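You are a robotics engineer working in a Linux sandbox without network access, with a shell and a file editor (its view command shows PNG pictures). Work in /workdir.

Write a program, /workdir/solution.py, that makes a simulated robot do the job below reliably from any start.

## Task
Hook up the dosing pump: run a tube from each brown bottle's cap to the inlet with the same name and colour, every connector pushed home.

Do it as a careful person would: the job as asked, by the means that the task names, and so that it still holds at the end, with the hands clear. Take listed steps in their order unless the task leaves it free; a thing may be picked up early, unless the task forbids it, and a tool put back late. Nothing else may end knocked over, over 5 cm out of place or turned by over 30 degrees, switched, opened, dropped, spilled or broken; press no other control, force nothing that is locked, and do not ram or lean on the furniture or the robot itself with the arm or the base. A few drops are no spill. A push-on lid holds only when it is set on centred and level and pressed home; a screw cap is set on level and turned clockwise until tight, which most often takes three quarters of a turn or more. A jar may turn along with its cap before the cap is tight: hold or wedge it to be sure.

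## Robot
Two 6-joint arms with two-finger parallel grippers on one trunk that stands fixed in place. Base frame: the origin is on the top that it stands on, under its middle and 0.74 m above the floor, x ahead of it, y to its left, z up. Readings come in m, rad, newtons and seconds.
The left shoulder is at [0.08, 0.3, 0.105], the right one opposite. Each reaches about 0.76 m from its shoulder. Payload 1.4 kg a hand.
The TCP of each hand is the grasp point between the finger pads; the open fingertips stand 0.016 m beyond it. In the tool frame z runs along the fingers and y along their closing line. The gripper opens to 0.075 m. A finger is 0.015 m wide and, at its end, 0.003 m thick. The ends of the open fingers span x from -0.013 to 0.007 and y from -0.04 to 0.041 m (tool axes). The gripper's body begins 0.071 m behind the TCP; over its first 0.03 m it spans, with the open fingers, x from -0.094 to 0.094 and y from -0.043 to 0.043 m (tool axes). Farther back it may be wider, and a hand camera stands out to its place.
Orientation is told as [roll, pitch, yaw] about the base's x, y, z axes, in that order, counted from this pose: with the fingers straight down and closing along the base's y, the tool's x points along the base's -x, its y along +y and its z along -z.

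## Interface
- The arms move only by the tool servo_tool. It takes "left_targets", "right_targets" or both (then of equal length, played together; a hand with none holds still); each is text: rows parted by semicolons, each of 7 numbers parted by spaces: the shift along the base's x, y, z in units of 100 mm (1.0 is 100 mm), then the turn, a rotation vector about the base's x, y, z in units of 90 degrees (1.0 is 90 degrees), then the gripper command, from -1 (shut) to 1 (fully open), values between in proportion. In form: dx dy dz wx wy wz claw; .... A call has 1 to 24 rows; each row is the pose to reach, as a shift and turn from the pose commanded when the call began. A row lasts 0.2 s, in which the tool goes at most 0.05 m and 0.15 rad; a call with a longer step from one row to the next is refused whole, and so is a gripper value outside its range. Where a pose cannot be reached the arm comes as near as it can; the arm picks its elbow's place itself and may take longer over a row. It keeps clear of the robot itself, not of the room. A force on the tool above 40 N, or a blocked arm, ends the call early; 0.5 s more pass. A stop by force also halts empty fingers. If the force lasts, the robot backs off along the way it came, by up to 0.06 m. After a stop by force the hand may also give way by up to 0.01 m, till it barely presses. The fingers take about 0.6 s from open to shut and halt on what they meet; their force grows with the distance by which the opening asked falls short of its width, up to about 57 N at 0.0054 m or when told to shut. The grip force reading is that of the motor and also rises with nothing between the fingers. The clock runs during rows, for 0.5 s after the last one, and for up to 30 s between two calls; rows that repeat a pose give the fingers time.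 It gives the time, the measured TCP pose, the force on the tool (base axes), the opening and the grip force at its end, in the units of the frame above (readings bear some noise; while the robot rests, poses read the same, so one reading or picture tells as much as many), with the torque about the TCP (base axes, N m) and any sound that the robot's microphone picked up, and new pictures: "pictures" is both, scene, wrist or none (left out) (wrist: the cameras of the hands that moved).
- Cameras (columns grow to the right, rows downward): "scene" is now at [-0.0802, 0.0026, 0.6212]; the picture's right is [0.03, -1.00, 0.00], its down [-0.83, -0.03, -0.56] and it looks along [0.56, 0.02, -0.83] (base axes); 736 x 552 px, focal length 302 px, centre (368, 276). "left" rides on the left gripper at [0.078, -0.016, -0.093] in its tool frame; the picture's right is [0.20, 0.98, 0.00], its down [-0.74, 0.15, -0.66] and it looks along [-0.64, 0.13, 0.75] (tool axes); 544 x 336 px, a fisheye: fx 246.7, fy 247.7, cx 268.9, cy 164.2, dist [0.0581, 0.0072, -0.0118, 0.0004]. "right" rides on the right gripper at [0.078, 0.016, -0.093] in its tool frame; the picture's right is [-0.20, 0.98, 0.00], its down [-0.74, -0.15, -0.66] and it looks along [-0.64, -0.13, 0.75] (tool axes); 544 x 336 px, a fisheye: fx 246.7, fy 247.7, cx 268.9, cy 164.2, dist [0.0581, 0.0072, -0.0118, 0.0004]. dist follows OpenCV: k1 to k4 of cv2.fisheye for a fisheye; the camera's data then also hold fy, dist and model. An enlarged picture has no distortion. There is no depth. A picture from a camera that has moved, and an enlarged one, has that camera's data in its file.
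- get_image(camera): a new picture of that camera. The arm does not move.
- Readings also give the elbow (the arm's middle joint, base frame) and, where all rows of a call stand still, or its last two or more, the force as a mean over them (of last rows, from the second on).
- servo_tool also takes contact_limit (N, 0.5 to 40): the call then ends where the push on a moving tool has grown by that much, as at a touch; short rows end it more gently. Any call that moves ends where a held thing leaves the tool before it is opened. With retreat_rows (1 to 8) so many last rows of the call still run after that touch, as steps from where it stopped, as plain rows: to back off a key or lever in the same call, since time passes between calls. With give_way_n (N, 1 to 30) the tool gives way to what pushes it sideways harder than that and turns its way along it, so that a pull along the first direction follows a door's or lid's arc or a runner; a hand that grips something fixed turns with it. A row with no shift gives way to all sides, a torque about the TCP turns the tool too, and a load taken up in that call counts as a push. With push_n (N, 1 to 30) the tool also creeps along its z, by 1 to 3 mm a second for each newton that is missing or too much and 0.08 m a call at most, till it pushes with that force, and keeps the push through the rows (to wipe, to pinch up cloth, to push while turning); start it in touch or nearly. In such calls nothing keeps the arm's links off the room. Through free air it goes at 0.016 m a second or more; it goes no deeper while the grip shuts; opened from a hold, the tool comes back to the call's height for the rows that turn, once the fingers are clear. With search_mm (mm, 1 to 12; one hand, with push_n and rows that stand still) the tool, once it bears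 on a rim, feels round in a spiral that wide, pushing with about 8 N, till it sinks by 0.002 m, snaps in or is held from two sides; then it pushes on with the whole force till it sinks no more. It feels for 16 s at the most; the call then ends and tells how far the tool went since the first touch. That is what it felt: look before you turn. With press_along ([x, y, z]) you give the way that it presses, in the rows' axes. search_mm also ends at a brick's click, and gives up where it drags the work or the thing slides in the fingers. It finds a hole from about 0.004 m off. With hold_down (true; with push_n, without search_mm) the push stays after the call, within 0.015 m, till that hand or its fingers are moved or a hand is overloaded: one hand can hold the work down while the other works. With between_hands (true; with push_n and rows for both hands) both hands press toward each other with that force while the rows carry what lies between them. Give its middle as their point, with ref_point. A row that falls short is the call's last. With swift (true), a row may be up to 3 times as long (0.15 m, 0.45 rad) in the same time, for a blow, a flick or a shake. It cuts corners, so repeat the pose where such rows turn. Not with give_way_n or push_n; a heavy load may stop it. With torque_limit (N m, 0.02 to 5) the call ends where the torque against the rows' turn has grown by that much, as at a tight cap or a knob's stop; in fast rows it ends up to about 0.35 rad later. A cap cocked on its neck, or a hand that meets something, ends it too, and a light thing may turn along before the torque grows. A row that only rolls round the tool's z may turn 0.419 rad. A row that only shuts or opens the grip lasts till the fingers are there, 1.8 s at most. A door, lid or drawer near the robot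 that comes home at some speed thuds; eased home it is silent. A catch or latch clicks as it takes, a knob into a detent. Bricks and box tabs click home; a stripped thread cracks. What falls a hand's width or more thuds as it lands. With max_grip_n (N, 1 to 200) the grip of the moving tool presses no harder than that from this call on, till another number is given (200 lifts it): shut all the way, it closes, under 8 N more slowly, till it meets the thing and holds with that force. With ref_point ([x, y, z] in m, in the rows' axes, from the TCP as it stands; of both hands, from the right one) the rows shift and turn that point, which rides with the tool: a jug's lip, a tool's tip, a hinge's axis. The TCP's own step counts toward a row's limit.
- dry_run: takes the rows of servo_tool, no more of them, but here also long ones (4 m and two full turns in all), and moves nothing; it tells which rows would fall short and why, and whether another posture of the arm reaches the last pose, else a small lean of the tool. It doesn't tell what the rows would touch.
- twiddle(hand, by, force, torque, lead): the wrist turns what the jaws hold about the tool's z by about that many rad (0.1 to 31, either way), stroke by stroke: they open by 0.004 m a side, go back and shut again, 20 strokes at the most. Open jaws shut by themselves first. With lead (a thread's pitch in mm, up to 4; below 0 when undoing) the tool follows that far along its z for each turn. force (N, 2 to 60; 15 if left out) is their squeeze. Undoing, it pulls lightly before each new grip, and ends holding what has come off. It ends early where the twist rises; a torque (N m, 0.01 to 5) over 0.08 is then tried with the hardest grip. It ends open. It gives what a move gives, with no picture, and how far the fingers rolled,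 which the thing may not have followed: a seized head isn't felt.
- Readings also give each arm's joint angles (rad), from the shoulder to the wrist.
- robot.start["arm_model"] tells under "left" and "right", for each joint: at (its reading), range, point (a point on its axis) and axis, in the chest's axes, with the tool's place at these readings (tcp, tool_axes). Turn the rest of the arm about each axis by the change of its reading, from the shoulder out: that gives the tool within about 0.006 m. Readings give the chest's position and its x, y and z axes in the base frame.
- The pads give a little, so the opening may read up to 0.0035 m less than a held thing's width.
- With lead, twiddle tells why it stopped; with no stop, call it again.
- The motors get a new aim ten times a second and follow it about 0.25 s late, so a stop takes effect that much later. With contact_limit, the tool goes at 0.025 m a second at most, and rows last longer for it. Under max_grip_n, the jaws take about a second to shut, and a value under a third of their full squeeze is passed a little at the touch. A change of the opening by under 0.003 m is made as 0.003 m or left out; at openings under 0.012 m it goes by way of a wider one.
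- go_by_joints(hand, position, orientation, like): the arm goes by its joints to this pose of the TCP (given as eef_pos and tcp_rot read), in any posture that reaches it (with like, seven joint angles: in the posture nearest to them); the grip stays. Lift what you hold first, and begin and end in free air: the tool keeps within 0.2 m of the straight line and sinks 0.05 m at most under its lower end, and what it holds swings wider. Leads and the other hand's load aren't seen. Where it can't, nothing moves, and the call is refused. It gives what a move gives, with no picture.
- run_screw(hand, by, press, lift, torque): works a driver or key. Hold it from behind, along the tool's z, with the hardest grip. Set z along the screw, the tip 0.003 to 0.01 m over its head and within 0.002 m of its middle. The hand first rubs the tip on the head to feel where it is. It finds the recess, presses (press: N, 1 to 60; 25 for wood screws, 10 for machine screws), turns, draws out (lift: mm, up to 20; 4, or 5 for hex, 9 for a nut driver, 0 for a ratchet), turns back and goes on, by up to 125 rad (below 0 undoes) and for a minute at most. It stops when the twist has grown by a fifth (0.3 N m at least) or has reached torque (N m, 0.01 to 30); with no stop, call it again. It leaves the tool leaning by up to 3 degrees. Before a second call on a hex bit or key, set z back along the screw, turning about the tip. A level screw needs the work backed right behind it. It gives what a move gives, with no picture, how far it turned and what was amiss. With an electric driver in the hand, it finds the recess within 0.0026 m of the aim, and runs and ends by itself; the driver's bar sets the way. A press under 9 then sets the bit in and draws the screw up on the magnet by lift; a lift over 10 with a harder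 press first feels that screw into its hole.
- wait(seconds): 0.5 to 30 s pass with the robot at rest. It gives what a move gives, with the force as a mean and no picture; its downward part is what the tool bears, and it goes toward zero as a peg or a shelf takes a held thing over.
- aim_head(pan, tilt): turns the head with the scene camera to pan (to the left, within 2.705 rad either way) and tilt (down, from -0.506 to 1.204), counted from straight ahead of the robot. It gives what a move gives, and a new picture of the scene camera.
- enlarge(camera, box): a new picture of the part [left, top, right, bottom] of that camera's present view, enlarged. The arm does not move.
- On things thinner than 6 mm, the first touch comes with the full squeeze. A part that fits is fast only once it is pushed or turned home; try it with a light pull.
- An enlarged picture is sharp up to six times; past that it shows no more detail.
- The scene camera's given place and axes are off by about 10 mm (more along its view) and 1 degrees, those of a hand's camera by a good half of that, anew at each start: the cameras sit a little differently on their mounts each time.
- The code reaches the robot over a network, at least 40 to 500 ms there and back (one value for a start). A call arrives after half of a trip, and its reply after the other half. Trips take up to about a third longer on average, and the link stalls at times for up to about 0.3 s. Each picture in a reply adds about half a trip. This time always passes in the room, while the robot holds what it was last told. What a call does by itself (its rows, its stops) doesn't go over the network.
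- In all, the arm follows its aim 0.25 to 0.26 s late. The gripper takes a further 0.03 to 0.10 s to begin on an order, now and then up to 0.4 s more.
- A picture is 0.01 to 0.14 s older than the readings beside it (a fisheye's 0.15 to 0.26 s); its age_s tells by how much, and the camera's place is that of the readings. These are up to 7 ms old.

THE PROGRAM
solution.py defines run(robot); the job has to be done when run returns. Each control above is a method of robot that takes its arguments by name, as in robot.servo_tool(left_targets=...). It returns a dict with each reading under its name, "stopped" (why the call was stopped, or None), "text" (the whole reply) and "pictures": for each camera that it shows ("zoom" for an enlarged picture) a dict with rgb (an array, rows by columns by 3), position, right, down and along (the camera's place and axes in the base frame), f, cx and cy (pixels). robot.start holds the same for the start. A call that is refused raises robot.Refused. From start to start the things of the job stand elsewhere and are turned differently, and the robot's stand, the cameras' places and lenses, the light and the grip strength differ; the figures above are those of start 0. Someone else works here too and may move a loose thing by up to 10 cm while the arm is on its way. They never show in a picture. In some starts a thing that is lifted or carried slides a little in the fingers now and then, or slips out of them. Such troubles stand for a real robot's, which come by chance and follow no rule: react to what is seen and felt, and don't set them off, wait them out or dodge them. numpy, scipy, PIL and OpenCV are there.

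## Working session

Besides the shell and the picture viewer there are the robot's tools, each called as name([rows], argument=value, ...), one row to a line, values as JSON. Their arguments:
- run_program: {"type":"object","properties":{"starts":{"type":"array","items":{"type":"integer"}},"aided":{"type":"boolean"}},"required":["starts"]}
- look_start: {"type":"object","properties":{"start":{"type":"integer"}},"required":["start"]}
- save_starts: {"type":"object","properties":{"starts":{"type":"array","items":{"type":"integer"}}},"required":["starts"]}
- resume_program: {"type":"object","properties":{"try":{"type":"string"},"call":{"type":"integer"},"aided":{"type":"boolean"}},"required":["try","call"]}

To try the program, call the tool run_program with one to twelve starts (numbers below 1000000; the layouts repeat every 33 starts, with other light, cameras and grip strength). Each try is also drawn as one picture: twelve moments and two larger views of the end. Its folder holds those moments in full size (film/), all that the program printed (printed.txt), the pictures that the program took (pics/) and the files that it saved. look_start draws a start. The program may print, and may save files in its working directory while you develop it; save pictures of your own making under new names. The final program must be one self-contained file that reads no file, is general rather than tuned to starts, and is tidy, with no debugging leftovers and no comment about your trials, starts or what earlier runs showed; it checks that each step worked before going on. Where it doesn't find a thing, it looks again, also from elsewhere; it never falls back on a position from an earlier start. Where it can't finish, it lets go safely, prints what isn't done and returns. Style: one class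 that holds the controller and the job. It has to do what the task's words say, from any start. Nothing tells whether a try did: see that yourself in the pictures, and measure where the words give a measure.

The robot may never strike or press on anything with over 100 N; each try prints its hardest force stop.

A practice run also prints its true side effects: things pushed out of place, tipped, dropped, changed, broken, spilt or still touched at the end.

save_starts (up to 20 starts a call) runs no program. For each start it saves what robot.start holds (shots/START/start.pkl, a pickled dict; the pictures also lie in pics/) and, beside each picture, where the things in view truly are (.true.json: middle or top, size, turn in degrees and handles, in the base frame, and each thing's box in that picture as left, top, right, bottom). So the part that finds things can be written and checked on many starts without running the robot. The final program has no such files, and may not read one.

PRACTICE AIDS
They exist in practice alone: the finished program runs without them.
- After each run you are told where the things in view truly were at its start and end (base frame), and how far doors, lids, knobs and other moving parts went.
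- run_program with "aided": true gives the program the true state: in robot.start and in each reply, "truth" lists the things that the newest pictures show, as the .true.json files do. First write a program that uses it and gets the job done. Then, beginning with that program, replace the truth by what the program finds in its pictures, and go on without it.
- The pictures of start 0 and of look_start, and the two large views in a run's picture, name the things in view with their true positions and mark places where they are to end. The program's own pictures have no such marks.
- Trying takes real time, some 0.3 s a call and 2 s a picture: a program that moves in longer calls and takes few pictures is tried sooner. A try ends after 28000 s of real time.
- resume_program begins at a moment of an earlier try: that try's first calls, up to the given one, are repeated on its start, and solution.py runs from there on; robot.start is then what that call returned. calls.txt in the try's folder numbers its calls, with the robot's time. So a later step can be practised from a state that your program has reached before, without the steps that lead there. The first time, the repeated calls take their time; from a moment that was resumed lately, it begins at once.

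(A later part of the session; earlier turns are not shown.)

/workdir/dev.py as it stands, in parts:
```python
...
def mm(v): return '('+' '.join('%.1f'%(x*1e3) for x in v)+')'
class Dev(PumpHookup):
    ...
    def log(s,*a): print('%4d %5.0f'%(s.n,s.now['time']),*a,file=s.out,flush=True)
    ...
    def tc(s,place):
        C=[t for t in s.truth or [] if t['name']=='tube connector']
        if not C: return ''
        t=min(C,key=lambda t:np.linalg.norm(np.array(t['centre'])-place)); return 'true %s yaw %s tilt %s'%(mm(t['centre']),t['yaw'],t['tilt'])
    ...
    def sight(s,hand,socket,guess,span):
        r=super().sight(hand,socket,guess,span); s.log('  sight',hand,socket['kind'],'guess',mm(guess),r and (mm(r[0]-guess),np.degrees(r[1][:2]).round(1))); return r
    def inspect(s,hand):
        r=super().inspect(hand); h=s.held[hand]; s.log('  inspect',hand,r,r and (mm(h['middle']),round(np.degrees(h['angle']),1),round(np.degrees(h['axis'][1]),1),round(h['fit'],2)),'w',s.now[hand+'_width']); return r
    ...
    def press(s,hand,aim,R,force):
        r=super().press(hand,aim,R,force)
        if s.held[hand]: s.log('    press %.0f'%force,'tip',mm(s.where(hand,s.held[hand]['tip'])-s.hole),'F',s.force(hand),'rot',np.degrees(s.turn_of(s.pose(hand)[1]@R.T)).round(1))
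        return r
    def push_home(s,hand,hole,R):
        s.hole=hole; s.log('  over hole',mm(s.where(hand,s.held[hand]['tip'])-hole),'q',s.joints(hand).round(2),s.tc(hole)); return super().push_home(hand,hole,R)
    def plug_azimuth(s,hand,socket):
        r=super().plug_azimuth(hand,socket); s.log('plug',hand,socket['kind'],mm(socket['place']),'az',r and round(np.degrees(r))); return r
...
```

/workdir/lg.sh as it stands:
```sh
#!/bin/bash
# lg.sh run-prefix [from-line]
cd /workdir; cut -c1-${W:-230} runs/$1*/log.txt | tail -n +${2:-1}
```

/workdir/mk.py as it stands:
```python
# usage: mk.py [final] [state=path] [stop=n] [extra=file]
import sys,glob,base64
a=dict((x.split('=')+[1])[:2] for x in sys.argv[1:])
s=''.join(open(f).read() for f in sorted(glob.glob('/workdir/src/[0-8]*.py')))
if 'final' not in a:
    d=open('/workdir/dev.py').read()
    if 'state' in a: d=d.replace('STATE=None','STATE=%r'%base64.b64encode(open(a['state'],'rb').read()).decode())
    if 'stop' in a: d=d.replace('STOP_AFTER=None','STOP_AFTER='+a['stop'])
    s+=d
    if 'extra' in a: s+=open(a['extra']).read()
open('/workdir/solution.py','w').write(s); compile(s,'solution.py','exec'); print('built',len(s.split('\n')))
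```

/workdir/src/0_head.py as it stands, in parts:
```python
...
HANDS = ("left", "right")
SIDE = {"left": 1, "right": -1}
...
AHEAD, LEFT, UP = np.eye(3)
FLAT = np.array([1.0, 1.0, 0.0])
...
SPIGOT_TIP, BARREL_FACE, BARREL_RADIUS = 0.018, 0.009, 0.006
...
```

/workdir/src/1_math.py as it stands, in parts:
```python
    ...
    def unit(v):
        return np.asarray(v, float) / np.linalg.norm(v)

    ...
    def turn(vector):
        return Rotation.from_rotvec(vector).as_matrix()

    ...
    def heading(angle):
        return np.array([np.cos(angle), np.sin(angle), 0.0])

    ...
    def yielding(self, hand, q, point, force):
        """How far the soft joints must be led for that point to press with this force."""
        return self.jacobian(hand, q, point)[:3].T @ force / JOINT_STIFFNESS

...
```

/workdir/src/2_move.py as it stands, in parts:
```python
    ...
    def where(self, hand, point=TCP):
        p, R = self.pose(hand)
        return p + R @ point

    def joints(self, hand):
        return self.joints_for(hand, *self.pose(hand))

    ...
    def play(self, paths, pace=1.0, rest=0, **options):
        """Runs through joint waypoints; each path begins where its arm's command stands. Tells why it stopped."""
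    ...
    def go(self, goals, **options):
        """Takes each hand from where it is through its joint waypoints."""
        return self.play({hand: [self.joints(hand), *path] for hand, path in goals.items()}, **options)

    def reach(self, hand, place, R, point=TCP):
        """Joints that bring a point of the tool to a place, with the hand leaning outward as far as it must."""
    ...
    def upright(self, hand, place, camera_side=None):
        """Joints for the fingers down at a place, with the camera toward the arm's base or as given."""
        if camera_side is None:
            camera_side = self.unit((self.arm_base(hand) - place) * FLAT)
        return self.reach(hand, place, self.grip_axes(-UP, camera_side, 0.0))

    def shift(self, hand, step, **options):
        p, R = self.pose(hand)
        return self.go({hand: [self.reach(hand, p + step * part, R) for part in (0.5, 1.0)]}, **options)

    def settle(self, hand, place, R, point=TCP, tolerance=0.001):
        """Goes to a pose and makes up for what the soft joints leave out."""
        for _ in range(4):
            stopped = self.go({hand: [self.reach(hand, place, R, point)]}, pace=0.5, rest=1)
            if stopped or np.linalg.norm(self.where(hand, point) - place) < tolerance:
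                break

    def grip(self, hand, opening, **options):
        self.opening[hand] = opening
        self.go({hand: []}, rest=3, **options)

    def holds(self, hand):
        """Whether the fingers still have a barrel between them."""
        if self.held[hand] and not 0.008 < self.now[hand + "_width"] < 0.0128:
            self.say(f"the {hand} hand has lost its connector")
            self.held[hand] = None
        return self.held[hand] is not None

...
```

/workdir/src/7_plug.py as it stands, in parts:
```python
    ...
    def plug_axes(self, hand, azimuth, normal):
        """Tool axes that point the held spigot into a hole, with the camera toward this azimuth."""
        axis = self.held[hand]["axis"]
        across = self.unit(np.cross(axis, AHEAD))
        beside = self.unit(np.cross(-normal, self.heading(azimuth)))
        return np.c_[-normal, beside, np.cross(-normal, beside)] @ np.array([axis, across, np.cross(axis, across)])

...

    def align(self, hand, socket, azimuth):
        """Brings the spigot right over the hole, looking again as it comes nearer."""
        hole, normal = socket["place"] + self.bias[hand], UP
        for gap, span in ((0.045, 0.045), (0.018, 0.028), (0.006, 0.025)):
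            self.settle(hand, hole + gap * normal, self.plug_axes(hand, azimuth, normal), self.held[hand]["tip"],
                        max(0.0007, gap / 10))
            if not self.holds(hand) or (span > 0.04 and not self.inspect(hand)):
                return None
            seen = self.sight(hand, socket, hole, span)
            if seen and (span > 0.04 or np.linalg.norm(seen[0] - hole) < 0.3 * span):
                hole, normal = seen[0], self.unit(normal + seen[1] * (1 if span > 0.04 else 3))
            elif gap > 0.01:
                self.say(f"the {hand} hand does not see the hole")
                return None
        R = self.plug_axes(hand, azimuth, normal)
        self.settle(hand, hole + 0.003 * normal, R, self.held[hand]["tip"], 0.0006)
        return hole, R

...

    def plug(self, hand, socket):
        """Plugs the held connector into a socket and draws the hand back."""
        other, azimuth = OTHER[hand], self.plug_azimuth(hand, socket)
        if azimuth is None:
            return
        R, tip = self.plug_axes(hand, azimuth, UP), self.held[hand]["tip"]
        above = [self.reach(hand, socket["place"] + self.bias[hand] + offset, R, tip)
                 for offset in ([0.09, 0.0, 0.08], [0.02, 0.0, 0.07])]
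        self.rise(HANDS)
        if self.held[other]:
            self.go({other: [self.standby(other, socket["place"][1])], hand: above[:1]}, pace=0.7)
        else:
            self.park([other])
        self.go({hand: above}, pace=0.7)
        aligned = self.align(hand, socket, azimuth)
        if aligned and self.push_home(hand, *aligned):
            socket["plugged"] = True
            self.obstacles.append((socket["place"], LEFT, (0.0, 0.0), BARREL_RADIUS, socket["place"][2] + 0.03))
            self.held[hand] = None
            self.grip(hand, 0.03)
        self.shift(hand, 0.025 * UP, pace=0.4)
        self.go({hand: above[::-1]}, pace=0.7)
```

```bash
cd /workdir && ./lg.sh 039; cat off.py zv.py; ls runs | tail -12; ls runs/039_start0
```

```text
   6     4 survey *(266.0 306.5)83/1.0 *(308.4 338.7)88/1.0 *(383.6 355.4)89/1.0 (213.7 -176.7)-67/0.5 *(249.7 -265.1)-87/1.0 *(304.0 -158.8)-89/1.0 *(392.0 -141.1)-87/1.0
  11    16   sight left cap guess (172.1 308.5 104.0) ('(4.1 -22.8 1.4)', array([-1.5,  0.3]))
  12    16   sight left cap guess (170.2 225.9 104.0) ('(6.2 -17.7 4.9)', array([-0.9,  3.8]))
  19    27 lane left (219.3 262.9 0.4) bias (5.2 -20.2 0.4) lens (5.5 -3.5 -5.6)
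  26    42   sight right cap guess (162.7 -108.2 104.0) ('(14.2 -10.8 2.2)', array([2.3, 1.3]))
  27    42   sight right cap guess (160.8 -187.6 104.0) ('(19.1 -10.1 2.0)', array([1.9, 2.5]))
  34    53 lane right (221.4 -174.4 -0.0) bias (16.6 -10.4 -0.0) lens (2.6 1.6 1.6)
  36    58 pairs [('(162.7 -108.2 104.0)', '(165.8 -18.3 78.0)', 27), ('(170.2 225.9 104.0)', '(167.1 31.9 78.0)', -92), ('(160.8 -187.6 104.0)', '(168.0 82.5 78.0)', 122), ('(172.1 308.5 104.0)', '(169.3 133.4 78.0)', -135)]
  36    58 --- step 0
  38    58 survey (266.0 306.4)83/1.0 (308.3 339.0)86/1.0 (383.6 355.4)89/1.0 (213.7 -176.7)-66/0.5 (249.7 -265.1)-87/1.0 (304.0 -158.5)-89/1.0 (392.0 -141.1)-87/1.0
  38    58 pick right (249.7 -265.1 5.9) True score 0.0228 open 0.023 roll 0.00
  52    77   closing; apex off (-0.0 -0.3 -1.5) z 5.5 F [1.1 1.1 1.6]
  54    79   -> True w 0.0102
  54    79 --- step 1
  56    81 survey (266.0 306.5)83/1.0 (308.3 339.2)86/0.9 (383.5 355.5)89/1.0 (213.7 -176.7)-66/0.5 (304.0 -158.5)-89/1.0 (392.0 -141.1)-87/1.0
  56    81 lay_out right
  62   101 survey (265.9 306.5)83/1.0 (308.2 338.1)86/0.9 *(322.0 141.7)65/1.0 (383.5 355.5)89/1.0 (213.7 -176.7)-66/0.5 (304.0 -158.5)-89/1.0 (392.0 -141.1)-87/1.0
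  62   101 pick left (322.0 141.7 5.9) True score 0.0216 open 0.026 roll 0.00
  78   122   closing; apex off (1.0 -1.3 -1.0) z -1.9 F [-0.3 -0.5  0.4]
  80   125   -> True w 0.01
  83   133   span 0.470 [ 0.4 -0.2  0.3] [-0.1  0.2 -0.4]
  84   134 share True
  84   134 --- step 2
  84   134 swing left 0.21
  91   146     corner (13.5 0.1 22.6) F [-1.6  1.2 -0.8] w 0.01
  92   147 STOP stopped in row 3 (left hand): the held thing left the tool; the commanded pose is now the measured one
  92   147     corner (12.1 0.2 21.9) F [ 0.2  0.8 -0.4] w 0.0
  93   148     corner (-3.5 1.4 21.2) F [0.7 0.1 2. ] w 0.0
  94   150     corner (-4.8 0.4 21.9) F [7.  0.4 5.5] w 0.0
  95   152     corner (-5.0 0.8 18.2) F [5.2 0.3 3.5] w 0.0
  96   153     corner (-5.2 1.5 16.6) F [ 4.8 -0.1  2.6] w 0.0
  97   155     corner (-4.4 2.0 16.9) F [ 1.2 -1.   0.7] w 0.0
  99   158 SAY the left hand has lost its connector
  99   158 --- step 3
 102   164 survey *(236.3 297.4)151/0.9 (266.0 306.6)82/1.0 (308.1 338.4)87/1.0 (383.5 355.5)89/1.0 (213.7 -176.7)-66/0.5 (304.0 -158.5)-89/1.0 (392.0 -141.1)-87/1.0
 102   164 pick left (236.3 297.4 6.0) True score 0.0240 open 0.020 roll 0.00
 114   179   closing; apex off (-2.7 0.4 2.4) z -1.3 F [ 0.1 -0.9  1.1]
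 116   183   -> True w 0.0104
 119   192   span 0.475 [-0.4 -0.5  0.4] [ 0.   1.1 -0.3]
 120   193 share True
 120   193 --- step 4
 120   193 swing left 0.21
 127   205     corner (7.0 0.1 19.7) F [-0.4  0.4 -0.9] w 0.0102
 128   206     corner (7.3 0.5 19.5) F [-0.7 -0.2  0. ] w 0.011
 129   208     corner (-1.1 -1.7 19.7) F [2.4 0.6 1.9] w 0.0112
 130   210     corner (-4.5 -2.6 21.1) F [6.8 0.8 3.1] w 0.0112
 131   212     corner (-4.9 -2.0 20.1) F [4.6 0.1 2. ] w 0.0112
 132   213     corner (-5.3 -1.7 19.1) F [ 4.8 -1.1  1.4] w 0.0112
 133   215     corner (-4.6 -2.1 19.1) F [2.6 0.3 1.4] w 0.0104
 136   218   inspect left True ('(-2.3 -1.3 16.8)', np.float64(16.9), np.float64(0.4), np.float64(0.68)) w 0.0104
 136   218 --- step 5
 136   218 swing right 0.21
 142   227     corner (11.8 -0.8 15.3) F [-0.9  0.2  0. ] w 0.0102
 143   229     corner (12.2 -0.7 15.7) F [-0.3  0.3 -0.6] w 0.011
 144   230     corner (8.2 -0.5 18.3) F [ 3.   0.  -0.7] w 0.011
 145   232     corner (-5.1 -1.9 24.0) F [5.  0.2 1.2] w 0.0112
 146   234     corner (-5.7 -0.7 21.4) F [ 4.1 -0.7  1.1] w 0.0112
 147   235     corner (-6.2 -0.8 21.6) F [ 5.2 -1.   3.2] w 0.0112
 148   237     corner (-5.2 -0.6 21.1) F [ 2.8 -1.   4. ] w 0.0104
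 151   239   inspect right True ('(-4.0 -0.5 21.5)', np.float64(15.3), np.float64(0.0), np.float64(0.53)) w 0.0104
 151   239 --- step 6
 152   239 plug left inlet (165.8 -18.3 78.0) az 180
 156   246   inspect left True ('(-3.3 -1.1 19.1)', np.float64(17.5), np.float64(0.3), np.float64(0.68)) w 0.0104
 157   246   sight left inlet guess (171.0 -38.5 78.4) ('(-9.5 -12.4 11.3)', array([-2.2,  4.7]))
 159   248   sight left inlet guess (161.4 -51.0 89.7) ('(0.4 0.4 -2.7)', array([-0.4,  4.4]))
 164   252   sight left inlet guess (161.9 -50.6 87.0) ('(1.2 1.4 0.1)', array([0.2, 4.3]))
 168   256   over hole (-0.3 0.1 3.0) q [-1.32  0.23  1.56  1.21  0.27 -1.3 ] true (175.0 -27.0 101.0) yaw -68.0 tilt 2
 170   259     press 5 tip (-0.8 0.3 -3.3) F [-0.3 -1.5  4.9] rot [-0.2  0.  -0. ]
 171   276    TXT the left tool went since the first touch: [0.0, 0.0003, -0.0003]
 172   278     press 8 tip (-0.6 -0.1 -3.8) F [-0.2  0.3  5.5] rot [-1.  -0.1  0.1]
 173   280     press 13 tip (-2.8 1.4 -5.4) F [ 1.2 -0.1 12. ] rot [ 0.6  0.7 -0. ]
 174   281     press 17 tip (-2.3 2.3 -6.3) F [-0.5 -1.8 19.9] rot [ 0.7  0.5 -0. ]
 175   282     press 20 tip (-2.9 -0.3 -5.9) F [-0.8 -1.1 21. ] rot [-0.3  0.3 -0. ]
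 176   284     press 23 tip (-4.5 -0.3 -6.7) F [-0.6  1.2 23.2] rot [-0.2  0.4 -0. ]
 177   285     press 26 tip (-5.9 1.9 -9.5) F [ 0.9  0.8 23.6] rot [ 0.5  0.4 -0.2]
 178   287     press 29 tip (-5.7 3.8 -12.4) F [ 0.  -2.2 28.9] rot [1.1 0.3 0.1]
 179   289     press 14 tip (-3.1 -1.4 -4.4) F [-0.8  2.  15.6] rot [-1.7 -1.3  0.5]
 180   291     press 0 tip (-2.8 -10.3 1.4) F [-0.1  0.9 -0.1] rot [-3.4 -0.8  0.5]
 182   294 --- step 7
 183   294 plug left inlet (165.8 -18.3 78.0) az 180
 187   298   inspect left True ('(-3.4 -1.2 18.9)', np.float64(17.9), np.float64(0.2), np.float64(0.68)) w 0.0104
 188   298   sight left inlet guess (171.0 -38.5 78.4) ('(-10.6 -12.7 12.0)', array([-2.4,  4.5]))
 191   301   sight left inlet guess (160.4 -51.3 90.4) ('(1.8 0.7 -4.1)', array([-1.3,  4.1]))
 194   303   sight left inlet guess (162.3 -50.6 86.4) ('(0.8 1.6 0.6)', array([0.2, 4.4]))
 197   307   over hole (-0.2 0.2 3.3) q [-1.32  0.22  1.56  1.2   0.29 -1.31] true (175.0 -27.0 101.0) yaw -68.0 tilt 1
 199   309     press 5 tip (-0.4 -0.1 -3.0) F [-0.8  0.   7. ] rot [-0.4  0.   0. ]
 200   326    TXT the left tool went since the first touch: [0.0, 0.0003, -0.0002]
 201   327     press 5 tip (-1.7 -1.8 -2.6) F [-0.2  1.1  1.3] rot [-1.5  0.2 -0.2]
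 202   329     press 0 tip (-4.3 0.7 -3.2) F [-0.1  0.6  0.9] rot [ 0.3  0.9 -0.2]
 204   331 --- step 8
 205   331 plug left inlet (165.8 -18.3 78.0) az 180
 209   335   inspect left True ('(-2.8 -1.0 19.1)', np.float64(18.2), np.float64(0.4), np.float64(0.66)) w 0.0104
 210   335   sight left inlet guess (171.0 -38.5 78.4) ('(-11.1 -12.5 12.3)', array([-2.3,  3.8]))
 213   338   sight left inlet guess (159.9 -51.1 90.8) ('(1.6 0.0 -3.9)', array([-0.6,  3.9]))
 218   343   sight left inlet guess (161.5 -51.0 86.8) ('(1.4 1.9 0.1)', array([0.3, 4.5]))
 222   347   over hole (0.4 0.4 2.4) q [-1.32  0.22  1.57  1.19  0.28 -1.31] true (176.0 -27.0 100.0) yaw -68.0 tilt 2
 224   350     press 5 tip (-3.2 -1.0 -3.2) F [0.7 0.7 3.6] rot [-0.4  0.5 -0.3]
 225   367    TXT the left tool went since the first touch: [-0.0001, 0.0004, -0.0001]
 226   369     press 8 tip (-4.9 -0.4 -4.4) F [0.2 0.4 7.4] rot [-0.2  0.9 -0.4]
 227   370     press 13 tip (-6.1 0.5 -5.1) F [ 1.  -0.9 13.9] rot [ 0.2  1.  -0.5]
 228   372     press 17 tip (-4.9 0.3 -5.5) F [ 0.4 -1.3 18.7] rot [ 0.2  0.  -0.2]
 229   373     press 20 tip (-3.8 -1.0 -5.7) F [ 0.2  1.6 19.4] rot [-0.2 -0.4  0.2]
 230   375     press 23 tip (-5.2 3.2 -8.5) F [-1.2 -0.1 22.9] rot [1.1 0.  0. ]
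 231   376     press 26 tip (-6.7 3.2 -11.2) F [ 0.6 -2.3 25.7] rot [ 0.8  0.3 -0.1]
 232   378     press 29 tip (-5.4 1.1 -11.5) F [-1.2  0.4 29.9] rot [-0.7 -0.2  0.2]
 233   380     press 15 tip (-3.6 -2.0 -4.1) F [ 0.5  1.7 13.1] rot [-1.5 -0.7  0.3]
 234   381     press 0 tip (-3.0 -10.1 3.4) F [-0.6  0.6 -0.7] rot [-3.  -0.1  0.7]
 236   384 --- step 9
import pickle,glob,cv2,numpy as np,time
np.set_printoptions(precision=4,suppress=True,linewidth=170)
G={}
exec(''.join(open(f).read() for f in sorted(glob.glob('/workdir/src/[0-8]*.py'))),G); globals().update(G)
J=PumpHookup.__new__(PumpHookup)
def load(f):
    L=pickle.load(open(f,'rb'))
    for e in L:
        e['pic']['rgb']=cv2.imdecode(e['pic']['png'],1); e['cam']=J.camera_of(e['pic'])
        e['C']=[(np.array(t['centre']),t['yaw'],t['tilt']) for t in (e['truth'] or []) if t['name']=='tube connector']
    return L
def draw(im,cam,c,a,col=(0,0,255)):
    u=J.unit(np.cross(a,c-cam['place'])); ring=J.circle(24)[:,:2]@np.array([u,np.cross(a,u)])
    for part in CONNECTOR:
        P=J.project(cam,np.concatenate([c+s*a+r*ring for s,r in part])); P=P[ConvexHull(P).vertices]
        cv2.polylines(im,[(P*16).round().astype(np.int32)],True,col,1,cv2.LINE_AA,4)
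def bgr(cam): return cam['rgb'][...,::-1].astype(np.uint8).copy()
def sheet(ims,cols,h,out='v/a.png'):
    ims=[cv2.resize(i,None,fx=h/i.shape[0],fy=h/i.shape[0],interpolation=cv2.INTER_AREA)[:h] for i in ims]
    rows=[np.hstack(ims[i:i+cols]) for i in range(0,len(ims),cols)]; w=max(r.shape[1] for r in rows)
    cv2.imwrite(out,np.vstack([np.pad(r,((0,0),(0,w-r.shape[1]),(0,0))) for r in rows]))
def zooms(run):
    d=glob.glob('/workdir/runs/'+run+'*')[0]; Z=pickle.load(open(d+'/zooms.pkl','rb'))
    F=sorted(glob.glob(d+'/pics/*_zoom.png'),key=lambda f:int(f.split('/')[-1].split('_')[0]))[-len(Z):]
    for z,f in zip(Z,F): z['file']=f
    return Z
def zcam(z,lens=True):
    pic=dict(z['pic'],rgb=cv2.imread(z['file'])[...,::-1])
    return J.camera_of(pic,z['pose'][1]@z['lens'] if z['pose'] and lens else 0.0)
# zv.py run cols height sel...: sheet of zooms by call number (a-b ranges) or by caller name, with fits drawn
from off import *
import sys
Z=zooms(sys.argv[1]); ims=[]
def hit(z,s):
    if s[0].isdigit():
        a=[int(x) for x in s.split('-')]; return a[0]<=z['n']<=a[-1]
    return z['caller']==[s]
for z in Z:
    if not any(hit(z,s) for s in sys.argv[4:]): continue
    cam=zcam(z); im=bgr(cam)
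    if z['caller']==['inspect']:
        cam=J.in_tool_frame(cam,*z['pose']); r=J.held_connector(cam)
        if r: draw(im,cam,r['middle'],r['axis']); print(z['n'],(r['middle']*1e3).round(1),np.degrees(np.arctan2(r['axis'][0],r['axis'][2])).round(1),round(r['fit'],2))
    cv2.putText(im,'%d %s'%(z['n'],z['h']),(5,30),0,1,(0,0,255),2); ims.append(im)
sheet(ims,int(sys.argv[2]),int(sys.argv[3]))
033_start0
034_start1
034_start12
034_start22
034_start26
034_start5
034_start7
035_start0
036_start0
037_start0
038_start0
039_start0
calls.txt
film
film.png
log.txt
pics
printed.txt
solution.py
state_120.pkl
state_136.pkl
state_151.pkl
state_182.pkl
state_204.pkl
state_236.pkl
state_36.pkl
state_54.pkl
state_84.pkl
state_99.pkl
zooms.pkl
```

```bash
cd /workdir && python3 zv.py 039 4 420 136 151 156 157 159 164 187 194; cat runs/039_start0/printed.txt | tail -30 | cut -c1-250
```

```text
136 [-3.1 -1.  18.2] 17.2 0.67
151 [-2.7 -0.2 19.5] 15.2 0.55
156 [-3.  -1.1 18.8] 17.1 0.66
187 [-3.3 -1.1 18.8] 17.6 0.68
the left hand has lost its connector
stopped early
```

View /workdir/v/a.png

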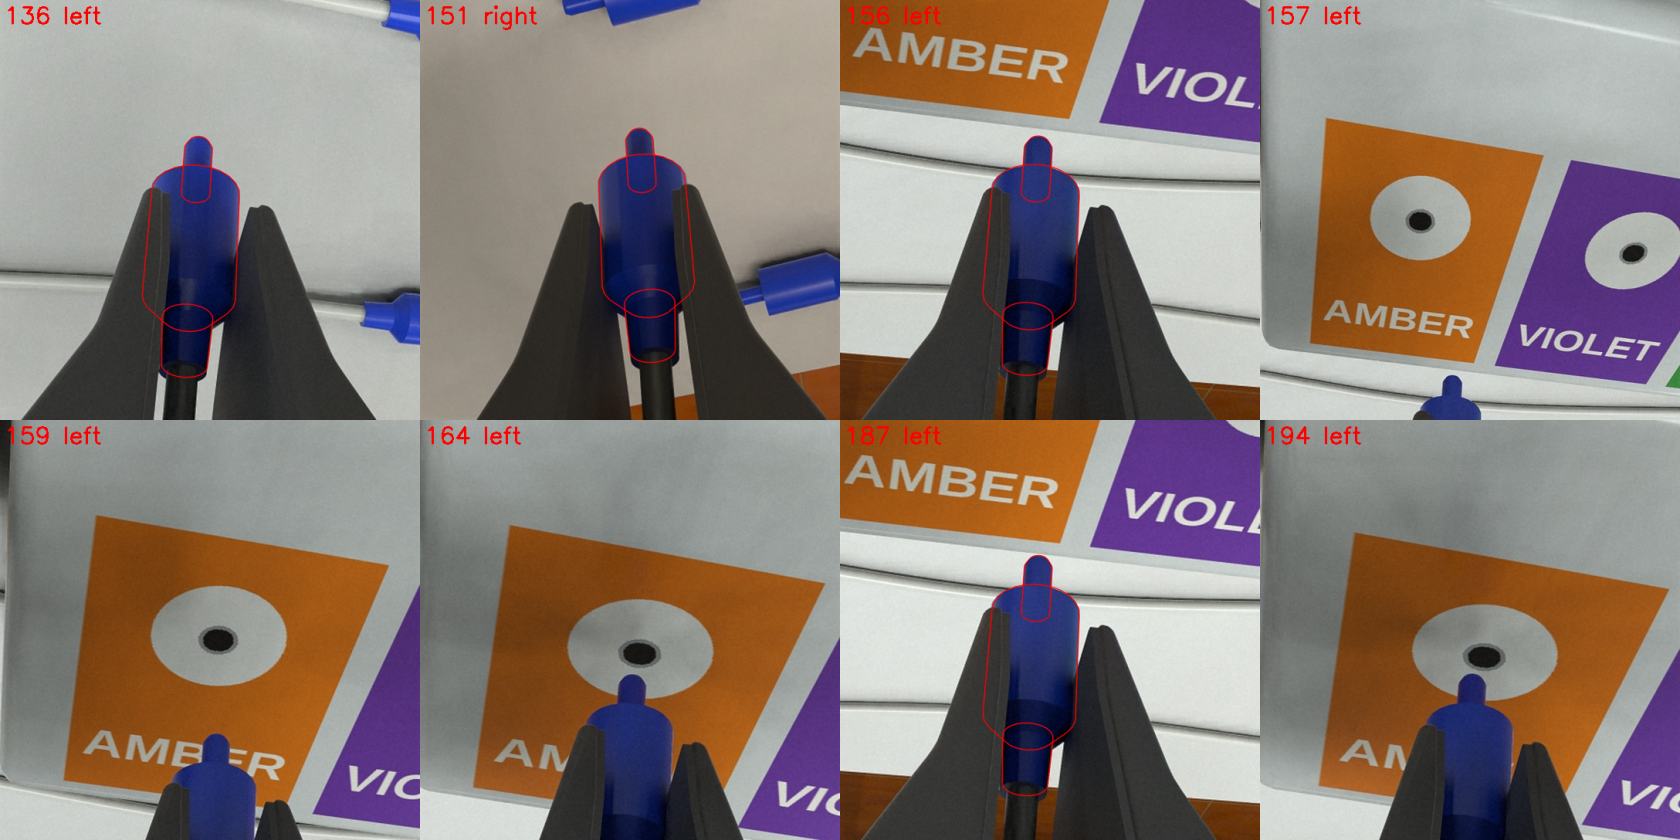

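```bash
cd /workdir && ls runs; head -c 1500 runs/034_start1/calls.txt; echo; for r in runs/034*; do echo $r; ls $r; head -c 900 $r/printed.txt; done 2>/dev/null | head -80
```

```text
002_start1
004_start0
005_start0
006_start0
007_start0
008_start0
009_start0
010_start0
011_start0
012_start0
013_start0
014_start0
015_start0
016_start0
017_start0
018_start0
019_start0
020_start0
021_start0
022_start0
023_start0
024_start0
025_start0
026_start0
027_start0
028_start0
029_start0
030_start0
031_start0
032_start0
033_start0
034_start1
034_start12
034_start22
034_start26
034_start5
034_start7
035_start0
036_start0
037_start0
038_start0
039_start0
1 2.6 s servo_tool
2 3.7 s aim_head
3 3.9 s enlarge
4 4.0 s enlarge

runs/034_start1
calls.txt
film
film.png
pics
printed.txt
solution.py
Traceback (most recent call last):
  File "solution.py", line 297, in run
    b.send({h:jpath(b,h,[(G[h][0]+UP*0.07,G[h][1])],1.0)*1 for h in T},pictures='wrist')
              ~~~~~^^^^^^^^^^^^^^^^^^^^^^^^^^^^^^^^^^^^^
  File "solution.py", line 166, in jpath
    q=K[h].ik(np.array(G[0]),G[1]) if len(G)==2 else np.array(G,float); assert K[h].margin(q)>0,(h,G,q)
                                                                               ^^^^^^^^^^^^^^^^
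AssertionError: ('right', (array([ 0.3912, -0.1539,  0.0865]), array([[-0.0154, -0.9998, -0.0082],
       [-0.8828,  0.0175, -0.4694],
       [ 0.4695,  0.    , -0.8829]])), array([ 0.6681,  0.7324,  1.152 ,  1.582 , -0.37runs/034_start12
calls.txt
film
film.png
log.pkl
pics
printed.txt
solution.py
STOPPED stopped in row 4 (left hand): the force on the tool changed by as much as was asked; the c
Traceback (most recent call last):
  File "solution.py", line 311, in run
    b.send({'left':jpath(b,'left',[([0.36,0.25,0.16],R0),([X+0.05,0.255,0.16],R0)]),'right':jpath(b,'right',[([0.37,-0.05,0.16],R0),([X+0.05,-0.06,0.15],R0)])},pictures='wrist')
                                                                                            ~~~~~^^^^^^^^^^^^^^^^^^^^^^^^^^^^^^^^^^^^^^^^^^^^^^^^^^^^^^^^^^^^^
  File "solution.py", line 166, in jpath
    q=K[h].ik(np.array(G[0]),G[1]) if len(G)==2 else np.array(G,float); assert K[h].margin(q)>0,(h,G,q)
calls.txt
film
film.png
log.pkl
pics
printed.txt
solution.py
STOPPED stopped in row 4 (left hand): the force on the tool changed by as much as was asked; the c
STOPPED stopped in row 4 (right hand): the force on the tool changed by as much as was asked; the 
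Traceback (most recent call last):
  File "solution.py", line 311, in run
    b.send({'left':jpath(b,'left',[([0.36,0.25,0.16],R0),([X+0.05,0.255,0.16],R0)]),'right':jpath(b,'right',[([0.37,-0.05,0.16],R0),([X+0.05,-0.06,0.15],R0)])},pictures='wrist')
                                                                                            ~~~~~^^^^^^^^^^^^^^^^^^^^^^^^^^^^^^^^^^^^^^^^^^^^^^^^^^^^^^^^^^^^^
  File "solution.py", line 166, in jpath
    q=K[h].ik(np.array(G[0]),G[1]runs/034_start26
calls.txt
film
film.png
log.pkl
pics
printed.txt
solution.py
STOPPED stopped in row 4 (left hand): the force on the tool changed by as much as was asked; the c
STOPPED stopped in row 4 (right hand): the force on the tool changed by as much as was asked; the 
Traceback (most recent call last):
  File "solution.py", line 311, in run
    b.send({'left':jpath(b,'left',[([0.36,0.25,0.16],R0),([X+0.05,0.255,0.16],R0)]),'right':jpath(b,'right',[([0.37,-0.05,0.16],R0),([X+0.05,-0.06,0.15],R0)])},pictures='wrist')
                                                                                            ~~~~~^^^^^^^^^^^^^^^^^^^^^^^^^^^^^^^^^^^^^^^^^^^^^^^^^^^^^^^^^^^^^
  File "solution.py", line 166, in jpath
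    q=K[h].ik(np.array(G[0]),G[1]runs/034_start5
calls.txt
film
```

```bash
cd /workdir && python3 - <<'EOF'
import re
s=open('src/7_plug.py').read()
a=s.index('    def align(self'); b=s.index('    def plug(self')
new='''    def locate(self, hand, socket, hole, span):
        """Sights the hole; returns it as the readings will tell it once the spigot is there, and its seen axis."""
        seen = self.sight(hand, socket, hole, span)
        if seen is None:
            return None
        tip = self.where(hand, self.held[hand]["tip"])
        return tip + self.turn(np.cross(seen[1], UP)) @ (seen[0] - tip), seen[1]

    def align(self, hand, socket, azimuth):
        """Finds the hole from ever nearer; a touch just beyond it tells how far the spigot reaches."""
        held, hole, normal = self.held[hand], socket["place"] + self.bias[hand], UP
        beyond = -0.0055 * self.heading(azimuth)
        for offset, span in ((0.045 * UP, 0.055), (0.018 * UP, 0.028), (0.008 * UP + beyond, 0.025)):
            R = self.plug_axes(hand, azimuth, normal)
            self.settle(hand, hole + offset, R, held["tip"], offset[2] / 8)
            if not self.holds(hand) or (span > 0.04 and not self.inspect(hand)):
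                return None
            seen = self.locate(hand, socket, hole, span)
            if not seen:
                return None
            hole, normal = seen[0], self.unit(normal + seen[1] * (3 if span > 0.04 else 1.5))
        R = self.plug_axes(hand, azimuth, normal)
        self.settle(hand, hole + 0.006 * UP + beyond, R, held["tip"])
        seen = self.bear_down(hand, hole - 0.01 * UP + beyond, R, held["tip"]) and self.sight(hand, socket, hole, 0.025)
        if not seen:
            return None
        lens = self.mount[hand]["place"] + self.lens[hand]
        eye, tip = self.where(hand, lens), self.where(hand, held["tip"])
        held["tip"] = lens + (held["tip"] - lens) * ((seen[0] - eye) @ normal) / ((tip - eye) @ normal)
        return seen[0], R

    def insert(self, hand, socket, hole, R):
        """Lowers the spigot into the hole; where it lands on the rim, it tries again close by."""
        tip, rim = self.held[hand]["tip"], self.where(hand, self.held[hand]["tip"])[2]
        toward, aside = self.unit(R[:, 0] * FLAT), R[:, 1] * FLAT
        for x, y in ((0, 0), (0, 0), (1, 0), (-1, 0), (0, 1), (0, -1)):
            self.shift(hand, (rim + 0.007 - self.where(hand, tip)[2]) * UP, pace=0.3)
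            self.settle(hand, hole * FLAT + (rim + 0.005) * UP, R, tip, 0.0007)
            seen = self.holds(hand) and self.locate(hand, socket, hole, 0.025)
            if not seen:
                return False
            hole = seen[0]
            spot = hole * FLAT + 0.001 * (x * toward + y * aside)
            self.settle(hand, spot + (rim + 0.002) * UP, R, tip, 0.0004)
            self.bear_down(hand, spot + (rim - 0.006) * UP, R, tip)
            if self.where(hand, tip)[2] < rim - 0.003:
                return True
        return False

    def push_home(self, hand, R):
        """Pushes the spigot in with growing force until it snaps, and eases off."""
        self.sounds = ""
        q = self.joints(hand)
        aim = q + self.yielding(hand, q, self.held[hand]["tip"], -self.force(hand))
        for force in (8, 13, 17, 20, 23, 26, 29):
            if "snap" in self.sounds or not self.holds(hand):
                break
            aim = self.press(hand, aim, R, force)
        while self.holds(hand) and force > 0:
            force = max(min(force, self.force(hand)[2]) - 7, 0)
            aim = self.press(hand, aim, R, force)
        return "snap" in self.sounds

'''
s=s[:a]+new+s[b:]
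s=s.replace('if aligned and self.push_home(hand, *aligned):','if aligned and self.insert(hand, socket, *aligned) and self.push_home(hand, aligned[1]):')
open('src/7_plug.py','w').write(s)
s=open('src/2_move.py').read()
s=s.replace('''    def grip(self, hand''','''    def bear_down(self, hand, place, R, point):
        """Lowers a point of the tool toward a place till it bears lightly on something; tells whether it does."""
        for _ in range(5):
            if not self.go({hand: [self.reach(hand, place, R, point)]}, pace=0.05, contact_limit=3):
                break
            height = self.where(hand, point)[2]
            self.shift(hand, -0.002 * UP, rest=1)
            if height - self.where(hand, point)[2] < 0.001:
                return True
        return False

    def grip(self, hand''')
open('src/2_move.py','w').write(s)
d=open('dev.py').read()
a=d.index('    def push_home'); b=d.index('    def plug_azimuth')
d=d[:a]+'''    def bear_down(s,hand,place,R,point):
        a=s.where(hand,point); r=super().bear_down(hand,place,R,point); s.log('    bear_down',r,'from',mm(a-place),'to',mm(s.where(hand,point)-place),'F',s.force(hand)); return r
    def align(s,hand,socket,az):
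        r=super().align(hand,socket,az); h=s.held[hand]
        if r: s.hole=r[0]; s.log('  aligned; tip moved',mm(h['tip']-h['middle']-SPIGOT_TIP*h['axis']),'tip-hole',mm(s.where(hand,h['tip'])-r[0]),'q',s.joints(hand).round(2),s.tc(r[0]))
        return r
    def locate(s,hand,socket,hole,span):
        r=super().locate(hand,socket,hole,span)
        if r and span<0.026: s.log('    tip-hole',mm(s.where(hand,s.held[hand]['tip'])-r[0]),s.tc(hole))
        return r
    def insert(s,*a):
        r=super().insert(*a); s.log('  insert',r); return r
'''+d[b:]
open('dev.py','w').write(d)
EOF
python3 mk.py state=runs/039_start0/state_151.pkl stop=8
```

```text
built 1228
```

resume_program(try="runs/039_start0", call=151, aided=true)

```text
start 0: the program ran to its end; ended at 352 s after 111 calls; force stops 0; side effects: feed tube a is still touched; feed tube b is still touched; feed tube is still touched; picture: runs/040_start0/film.png
truly, at the start (base frame, m): feed tube middle [0.398, 0.099, 0.003]; tube connector middle [0.41, -0.148, 0.006], turned 3.0 degrees; tube connector middle [0.387, 0.345, 0.006], turned -177.0 degrees; feed tube middle [0.255, -0.028, 0.004]; tube connector middle [0.269, -0.275, 0.006], turned 2.0 degrees; tube connector middle [0.227, 0.217, 0.006], turned -170.0 degrees; feed tube middle [0.317, 0.08, 0.003]; tube connector middle [0.321, -0.167, 0.006], turned 1.0 degrees; tube connector middle [0.312, 0.327, 0.006], turned -179.0 degrees; feed tube middle [0.251, 0.049, 0.003]; tube connector middle [0.232, -0.197, 0.006], turned -5.0 degrees; tube connector middle [0.271, 0.295, 0.006], turned 176.0 degrees; catch bottle middle [0.3, -0.383, 0.046], turned 90.0 degrees; catch bottle middle [0.3, -0.467, 0.046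], turned 90.0 degrees; marine feed bottle middle [0.175, 0.295, 0.055], turned 90.0 degrees; black divider middle [0.395, 0.525, 0.03], turned 90.0 degrees
truly, at the end (base frame, m): feed tube middle [0.398, 0.099, 0.003]; tube connector middle [0.41, -0.148, 0.006], turned 3.0 degrees; tube connector middle [0.387, 0.345, 0.006], turned -177.0 degrees; feed tube middle [0.378, -0.144, 0.185]; tube connector middle [0.355, -0.288, 0.114], turned -68.0 degrees; tube connector middle [0.265, -0.019, 0.173], turned -67.0 degrees; feed tube middle [0.319, 0.08, 0.003]; tube connector middle [0.321, -0.167, 0.006], turned 1.0 degrees; tube connector middle [0.312, 0.327, 0.006], turned -180.0 degrees; feed tube middle [0.252, 0.048, 0.003]; tube connector middle [0.232, -0.198, 0.006], turned -6.0 degrees; tube connector middle [0.27, 0.294, 0.006], turned 176.0 degrees; catch bottle middle [0.3, -0.383, 0.046], turned 90.0 degrees; dosing pump middle [0.184, 0.049, 0.039], turned 90.0 degrees; amber feed bottle middle [0.175, -0.115, 0.055], turned 90.0 degrees; catch bottle middle [0.3, -0.467, 0.046], turned 90.0 degrees
stopped early
```

```bash
cd /workdir && ./lg.sh 040
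```

```text
 151   240 --- step 6
 152   240 plug left inlet (165.8 -18.3 78.0) az 180
 156   245   inspect left True ('(-3.3 -1.0 18.7)', np.float64(17.0), np.float64(-0.3), np.float64(0.66)) w 0.0104
 157   245   sight left inlet guess (171.0 -38.5 78.4) ('(-10.7 -12.7 12.8)', array([-2.4,  4.6]))
 159   247   sight left inlet guess (159.0 -48.8 90.9) ('(2.1 -1.9 -3.3)', array([0.8, 4.3]))
 164   252   sight left inlet guess (161.5 -49.1 87.4) ('(1.9 -0.0 -0.4)', array([0.9, 4.5]))
 164   252     tip-hole (4.3 -0.7 7.4) true (180.0 -27.0 105.0) yaw -68.0 tilt 2
 167   256     bear_down True from (-0.1 -0.4 16.9) to (-2.4 0.7 6.4) F [-0.8  0.5  1.6]
 168   256   sight left inlet guess (163.5 -48.6 86.9) None
 170   259 --- step 7
 171   259 plug left inlet (165.8 -18.3 78.0) az 180
 175   263   inspect left True ('(-3.5 -0.9 19.5)', np.float64(18.1), np.float64(-0.2), np.float64(0.71)) w 0.0104
 176   263   sight left inlet guess (171.0 -38.5 78.4) ('(-12.3 -12.3 14.3)', array([-1.8,  5.2]))
 178   265   sight left inlet guess (157.8 -48.3 91.8) ('(3.1 -2.4 -4.1)', array([0.3, 4.2]))
 182   269   sight left inlet guess (161.1 -49.0 87.8) ('(2.6 -0.3 -1.2)', array([1. , 4.5]))
 182   269     tip-hole (2.9 -0.6 9.2) true (178.0 -28.0 108.0) yaw -68.0 tilt 1
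 188   276     bear_down True from (-0.1 0.2 14.2) to (-0.1 1.9 6.8) F [-1.1 -0.4  0.8]
 189   276   sight left inlet guess (163.8 -48.6 86.6) ('(0.3 0.2 -0.4)', array([0.5, 4.6]))
 189   276   aligned; tip moved (2.0 -0.5 -3.4) tip-hole (2.2 1.3 -0.1) q [-1.3   0.24  1.57  1.19  0.27 -1.29] true (181.0 -25.0 95.0) yaw -68.0 tilt 3
 195   282   sight left inlet guess (164.1 -48.4 86.2) ('(-1.8 -0.8 0.8)', array([0.8, 4.7]))
 195   282     tip-hole (2.8 -0.8 3.9) true (181.0 -27.0 99.0) yaw -68.0 tilt 2
 201   289     bear_down True from (-0.6 0.1 8.8) to (-0.5 -0.3 5.1) F [ 0.8 -0.5  1.8]
 207   294   sight left inlet guess (162.3 -48.9 87.0) ('(0.5 -0.1 0.1)', array([0.9, 4.6]))
 207   294     tip-hole (-0.8 -0.9 5.3) true (177.0 -27.0 101.0) yaw -68.0 tilt 2
 213   301     bear_down True from (0.3 0.2 5.6) to (0.6 0.3 5.1) F [ 0.1 -0.8  0.8]
 219   306   sight left inlet guess (162.9 -48.6 87.2) ('(0.3 -0.1 0.4)', array([0.9, 4.5]))
 219   306     tip-hole (0.3 -1.3 4.9) true (178.0 -27.0 101.0) yaw -68.0 tilt 2
 225   314     bear_down True from (-0.4 -0.1 7.3) to (-0.2 -0.5 5.3) F [-0.7  0.2  0.4]
 231   319   sight left inlet guess (163.3 -48.3 87.6) ('(-0.2 -0.1 -0.6)', array([1.2, 4.5]))
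 231   319     tip-hole (-0.1 0.5 2.3) true (178.0 -26.0 98.0) yaw -68.0 tilt 2
 237   326     bear_down True from (-0.5 -0.4 6.2) to (-0.8 -0.1 5.0) F [0.2 0.2 0.5]
 243   331   sight left inlet guess (163.1 -48.2 87.0) ('(-0.9 -0.8 -0.2)', array([0.9, 4.5]))
 243   331     tip-hole (1.3 0.8 3.1) true (179.0 -25.0 98.0) yaw -68.0 tilt 2
 249   338     bear_down True from (0.3 -0.2 7.2) to (-0.3 -1.4 5.5) F [0.  0.3 1. ]
 255   344   sight left inlet guess (162.3 -48.8 86.7) ('(0.2 -0.5 0.3)', array([0.9, 4.4]))
 255   344     tip-hole (0.3 -1.8 6.7) true (178.0 -28.0 103.0) yaw -68.0 tilt 2
 260   349     bear_down False from (0.0 0.6 6.3) to (-0.5 0.7 5.5) F [ 0.5 -0.1  2.3]
 260   349   insert False
 262   352 --- step 8
```

```bash
cd /workdir && cat > x1.py <<'EOF'

def run(robot):
    s=Dev(robot); s.out=open('log.txt','w')
    q0={h:s.upright(h,np.array([0.27,0.08*SIDE[h],0.2]),-AHEAD) for h in HANDS}
    q0={h:s.upright(h,np.array([0.3,0.15*SIDE[h],0.2]),-AHEAD) for h in HANDS}
    s.go({h:[q0[h]] for h in HANDS})
    cmd={h:q0[h].copy() for h in HANDS}
    for d in (0.05,0.0,-0.05,0.0,0.005,0.01,0.015,0.01,0.005,0.0,-0.005,-0.01,-0.015,-0.02,-0.025,-0.03,0.03,0.0):
        s.play({h:[cmd[h],q0[h]+d] for h in HANDS},pace=0.5,rest=1); cmd={h:q0[h]+d for h in HANDS}
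        s.log('%6.1f'%(d*1e3),*[' '.join('%6.1f'%x for x in (s.joints(h)-q0[h])*1e3)+' |' for h in HANDS],s.force('left'),s.force('right'))
EOF
python3 mk.py extra=x1.py; python3 zv.py 040 4 420 168 189 195 207
```

```text
built 1238
```

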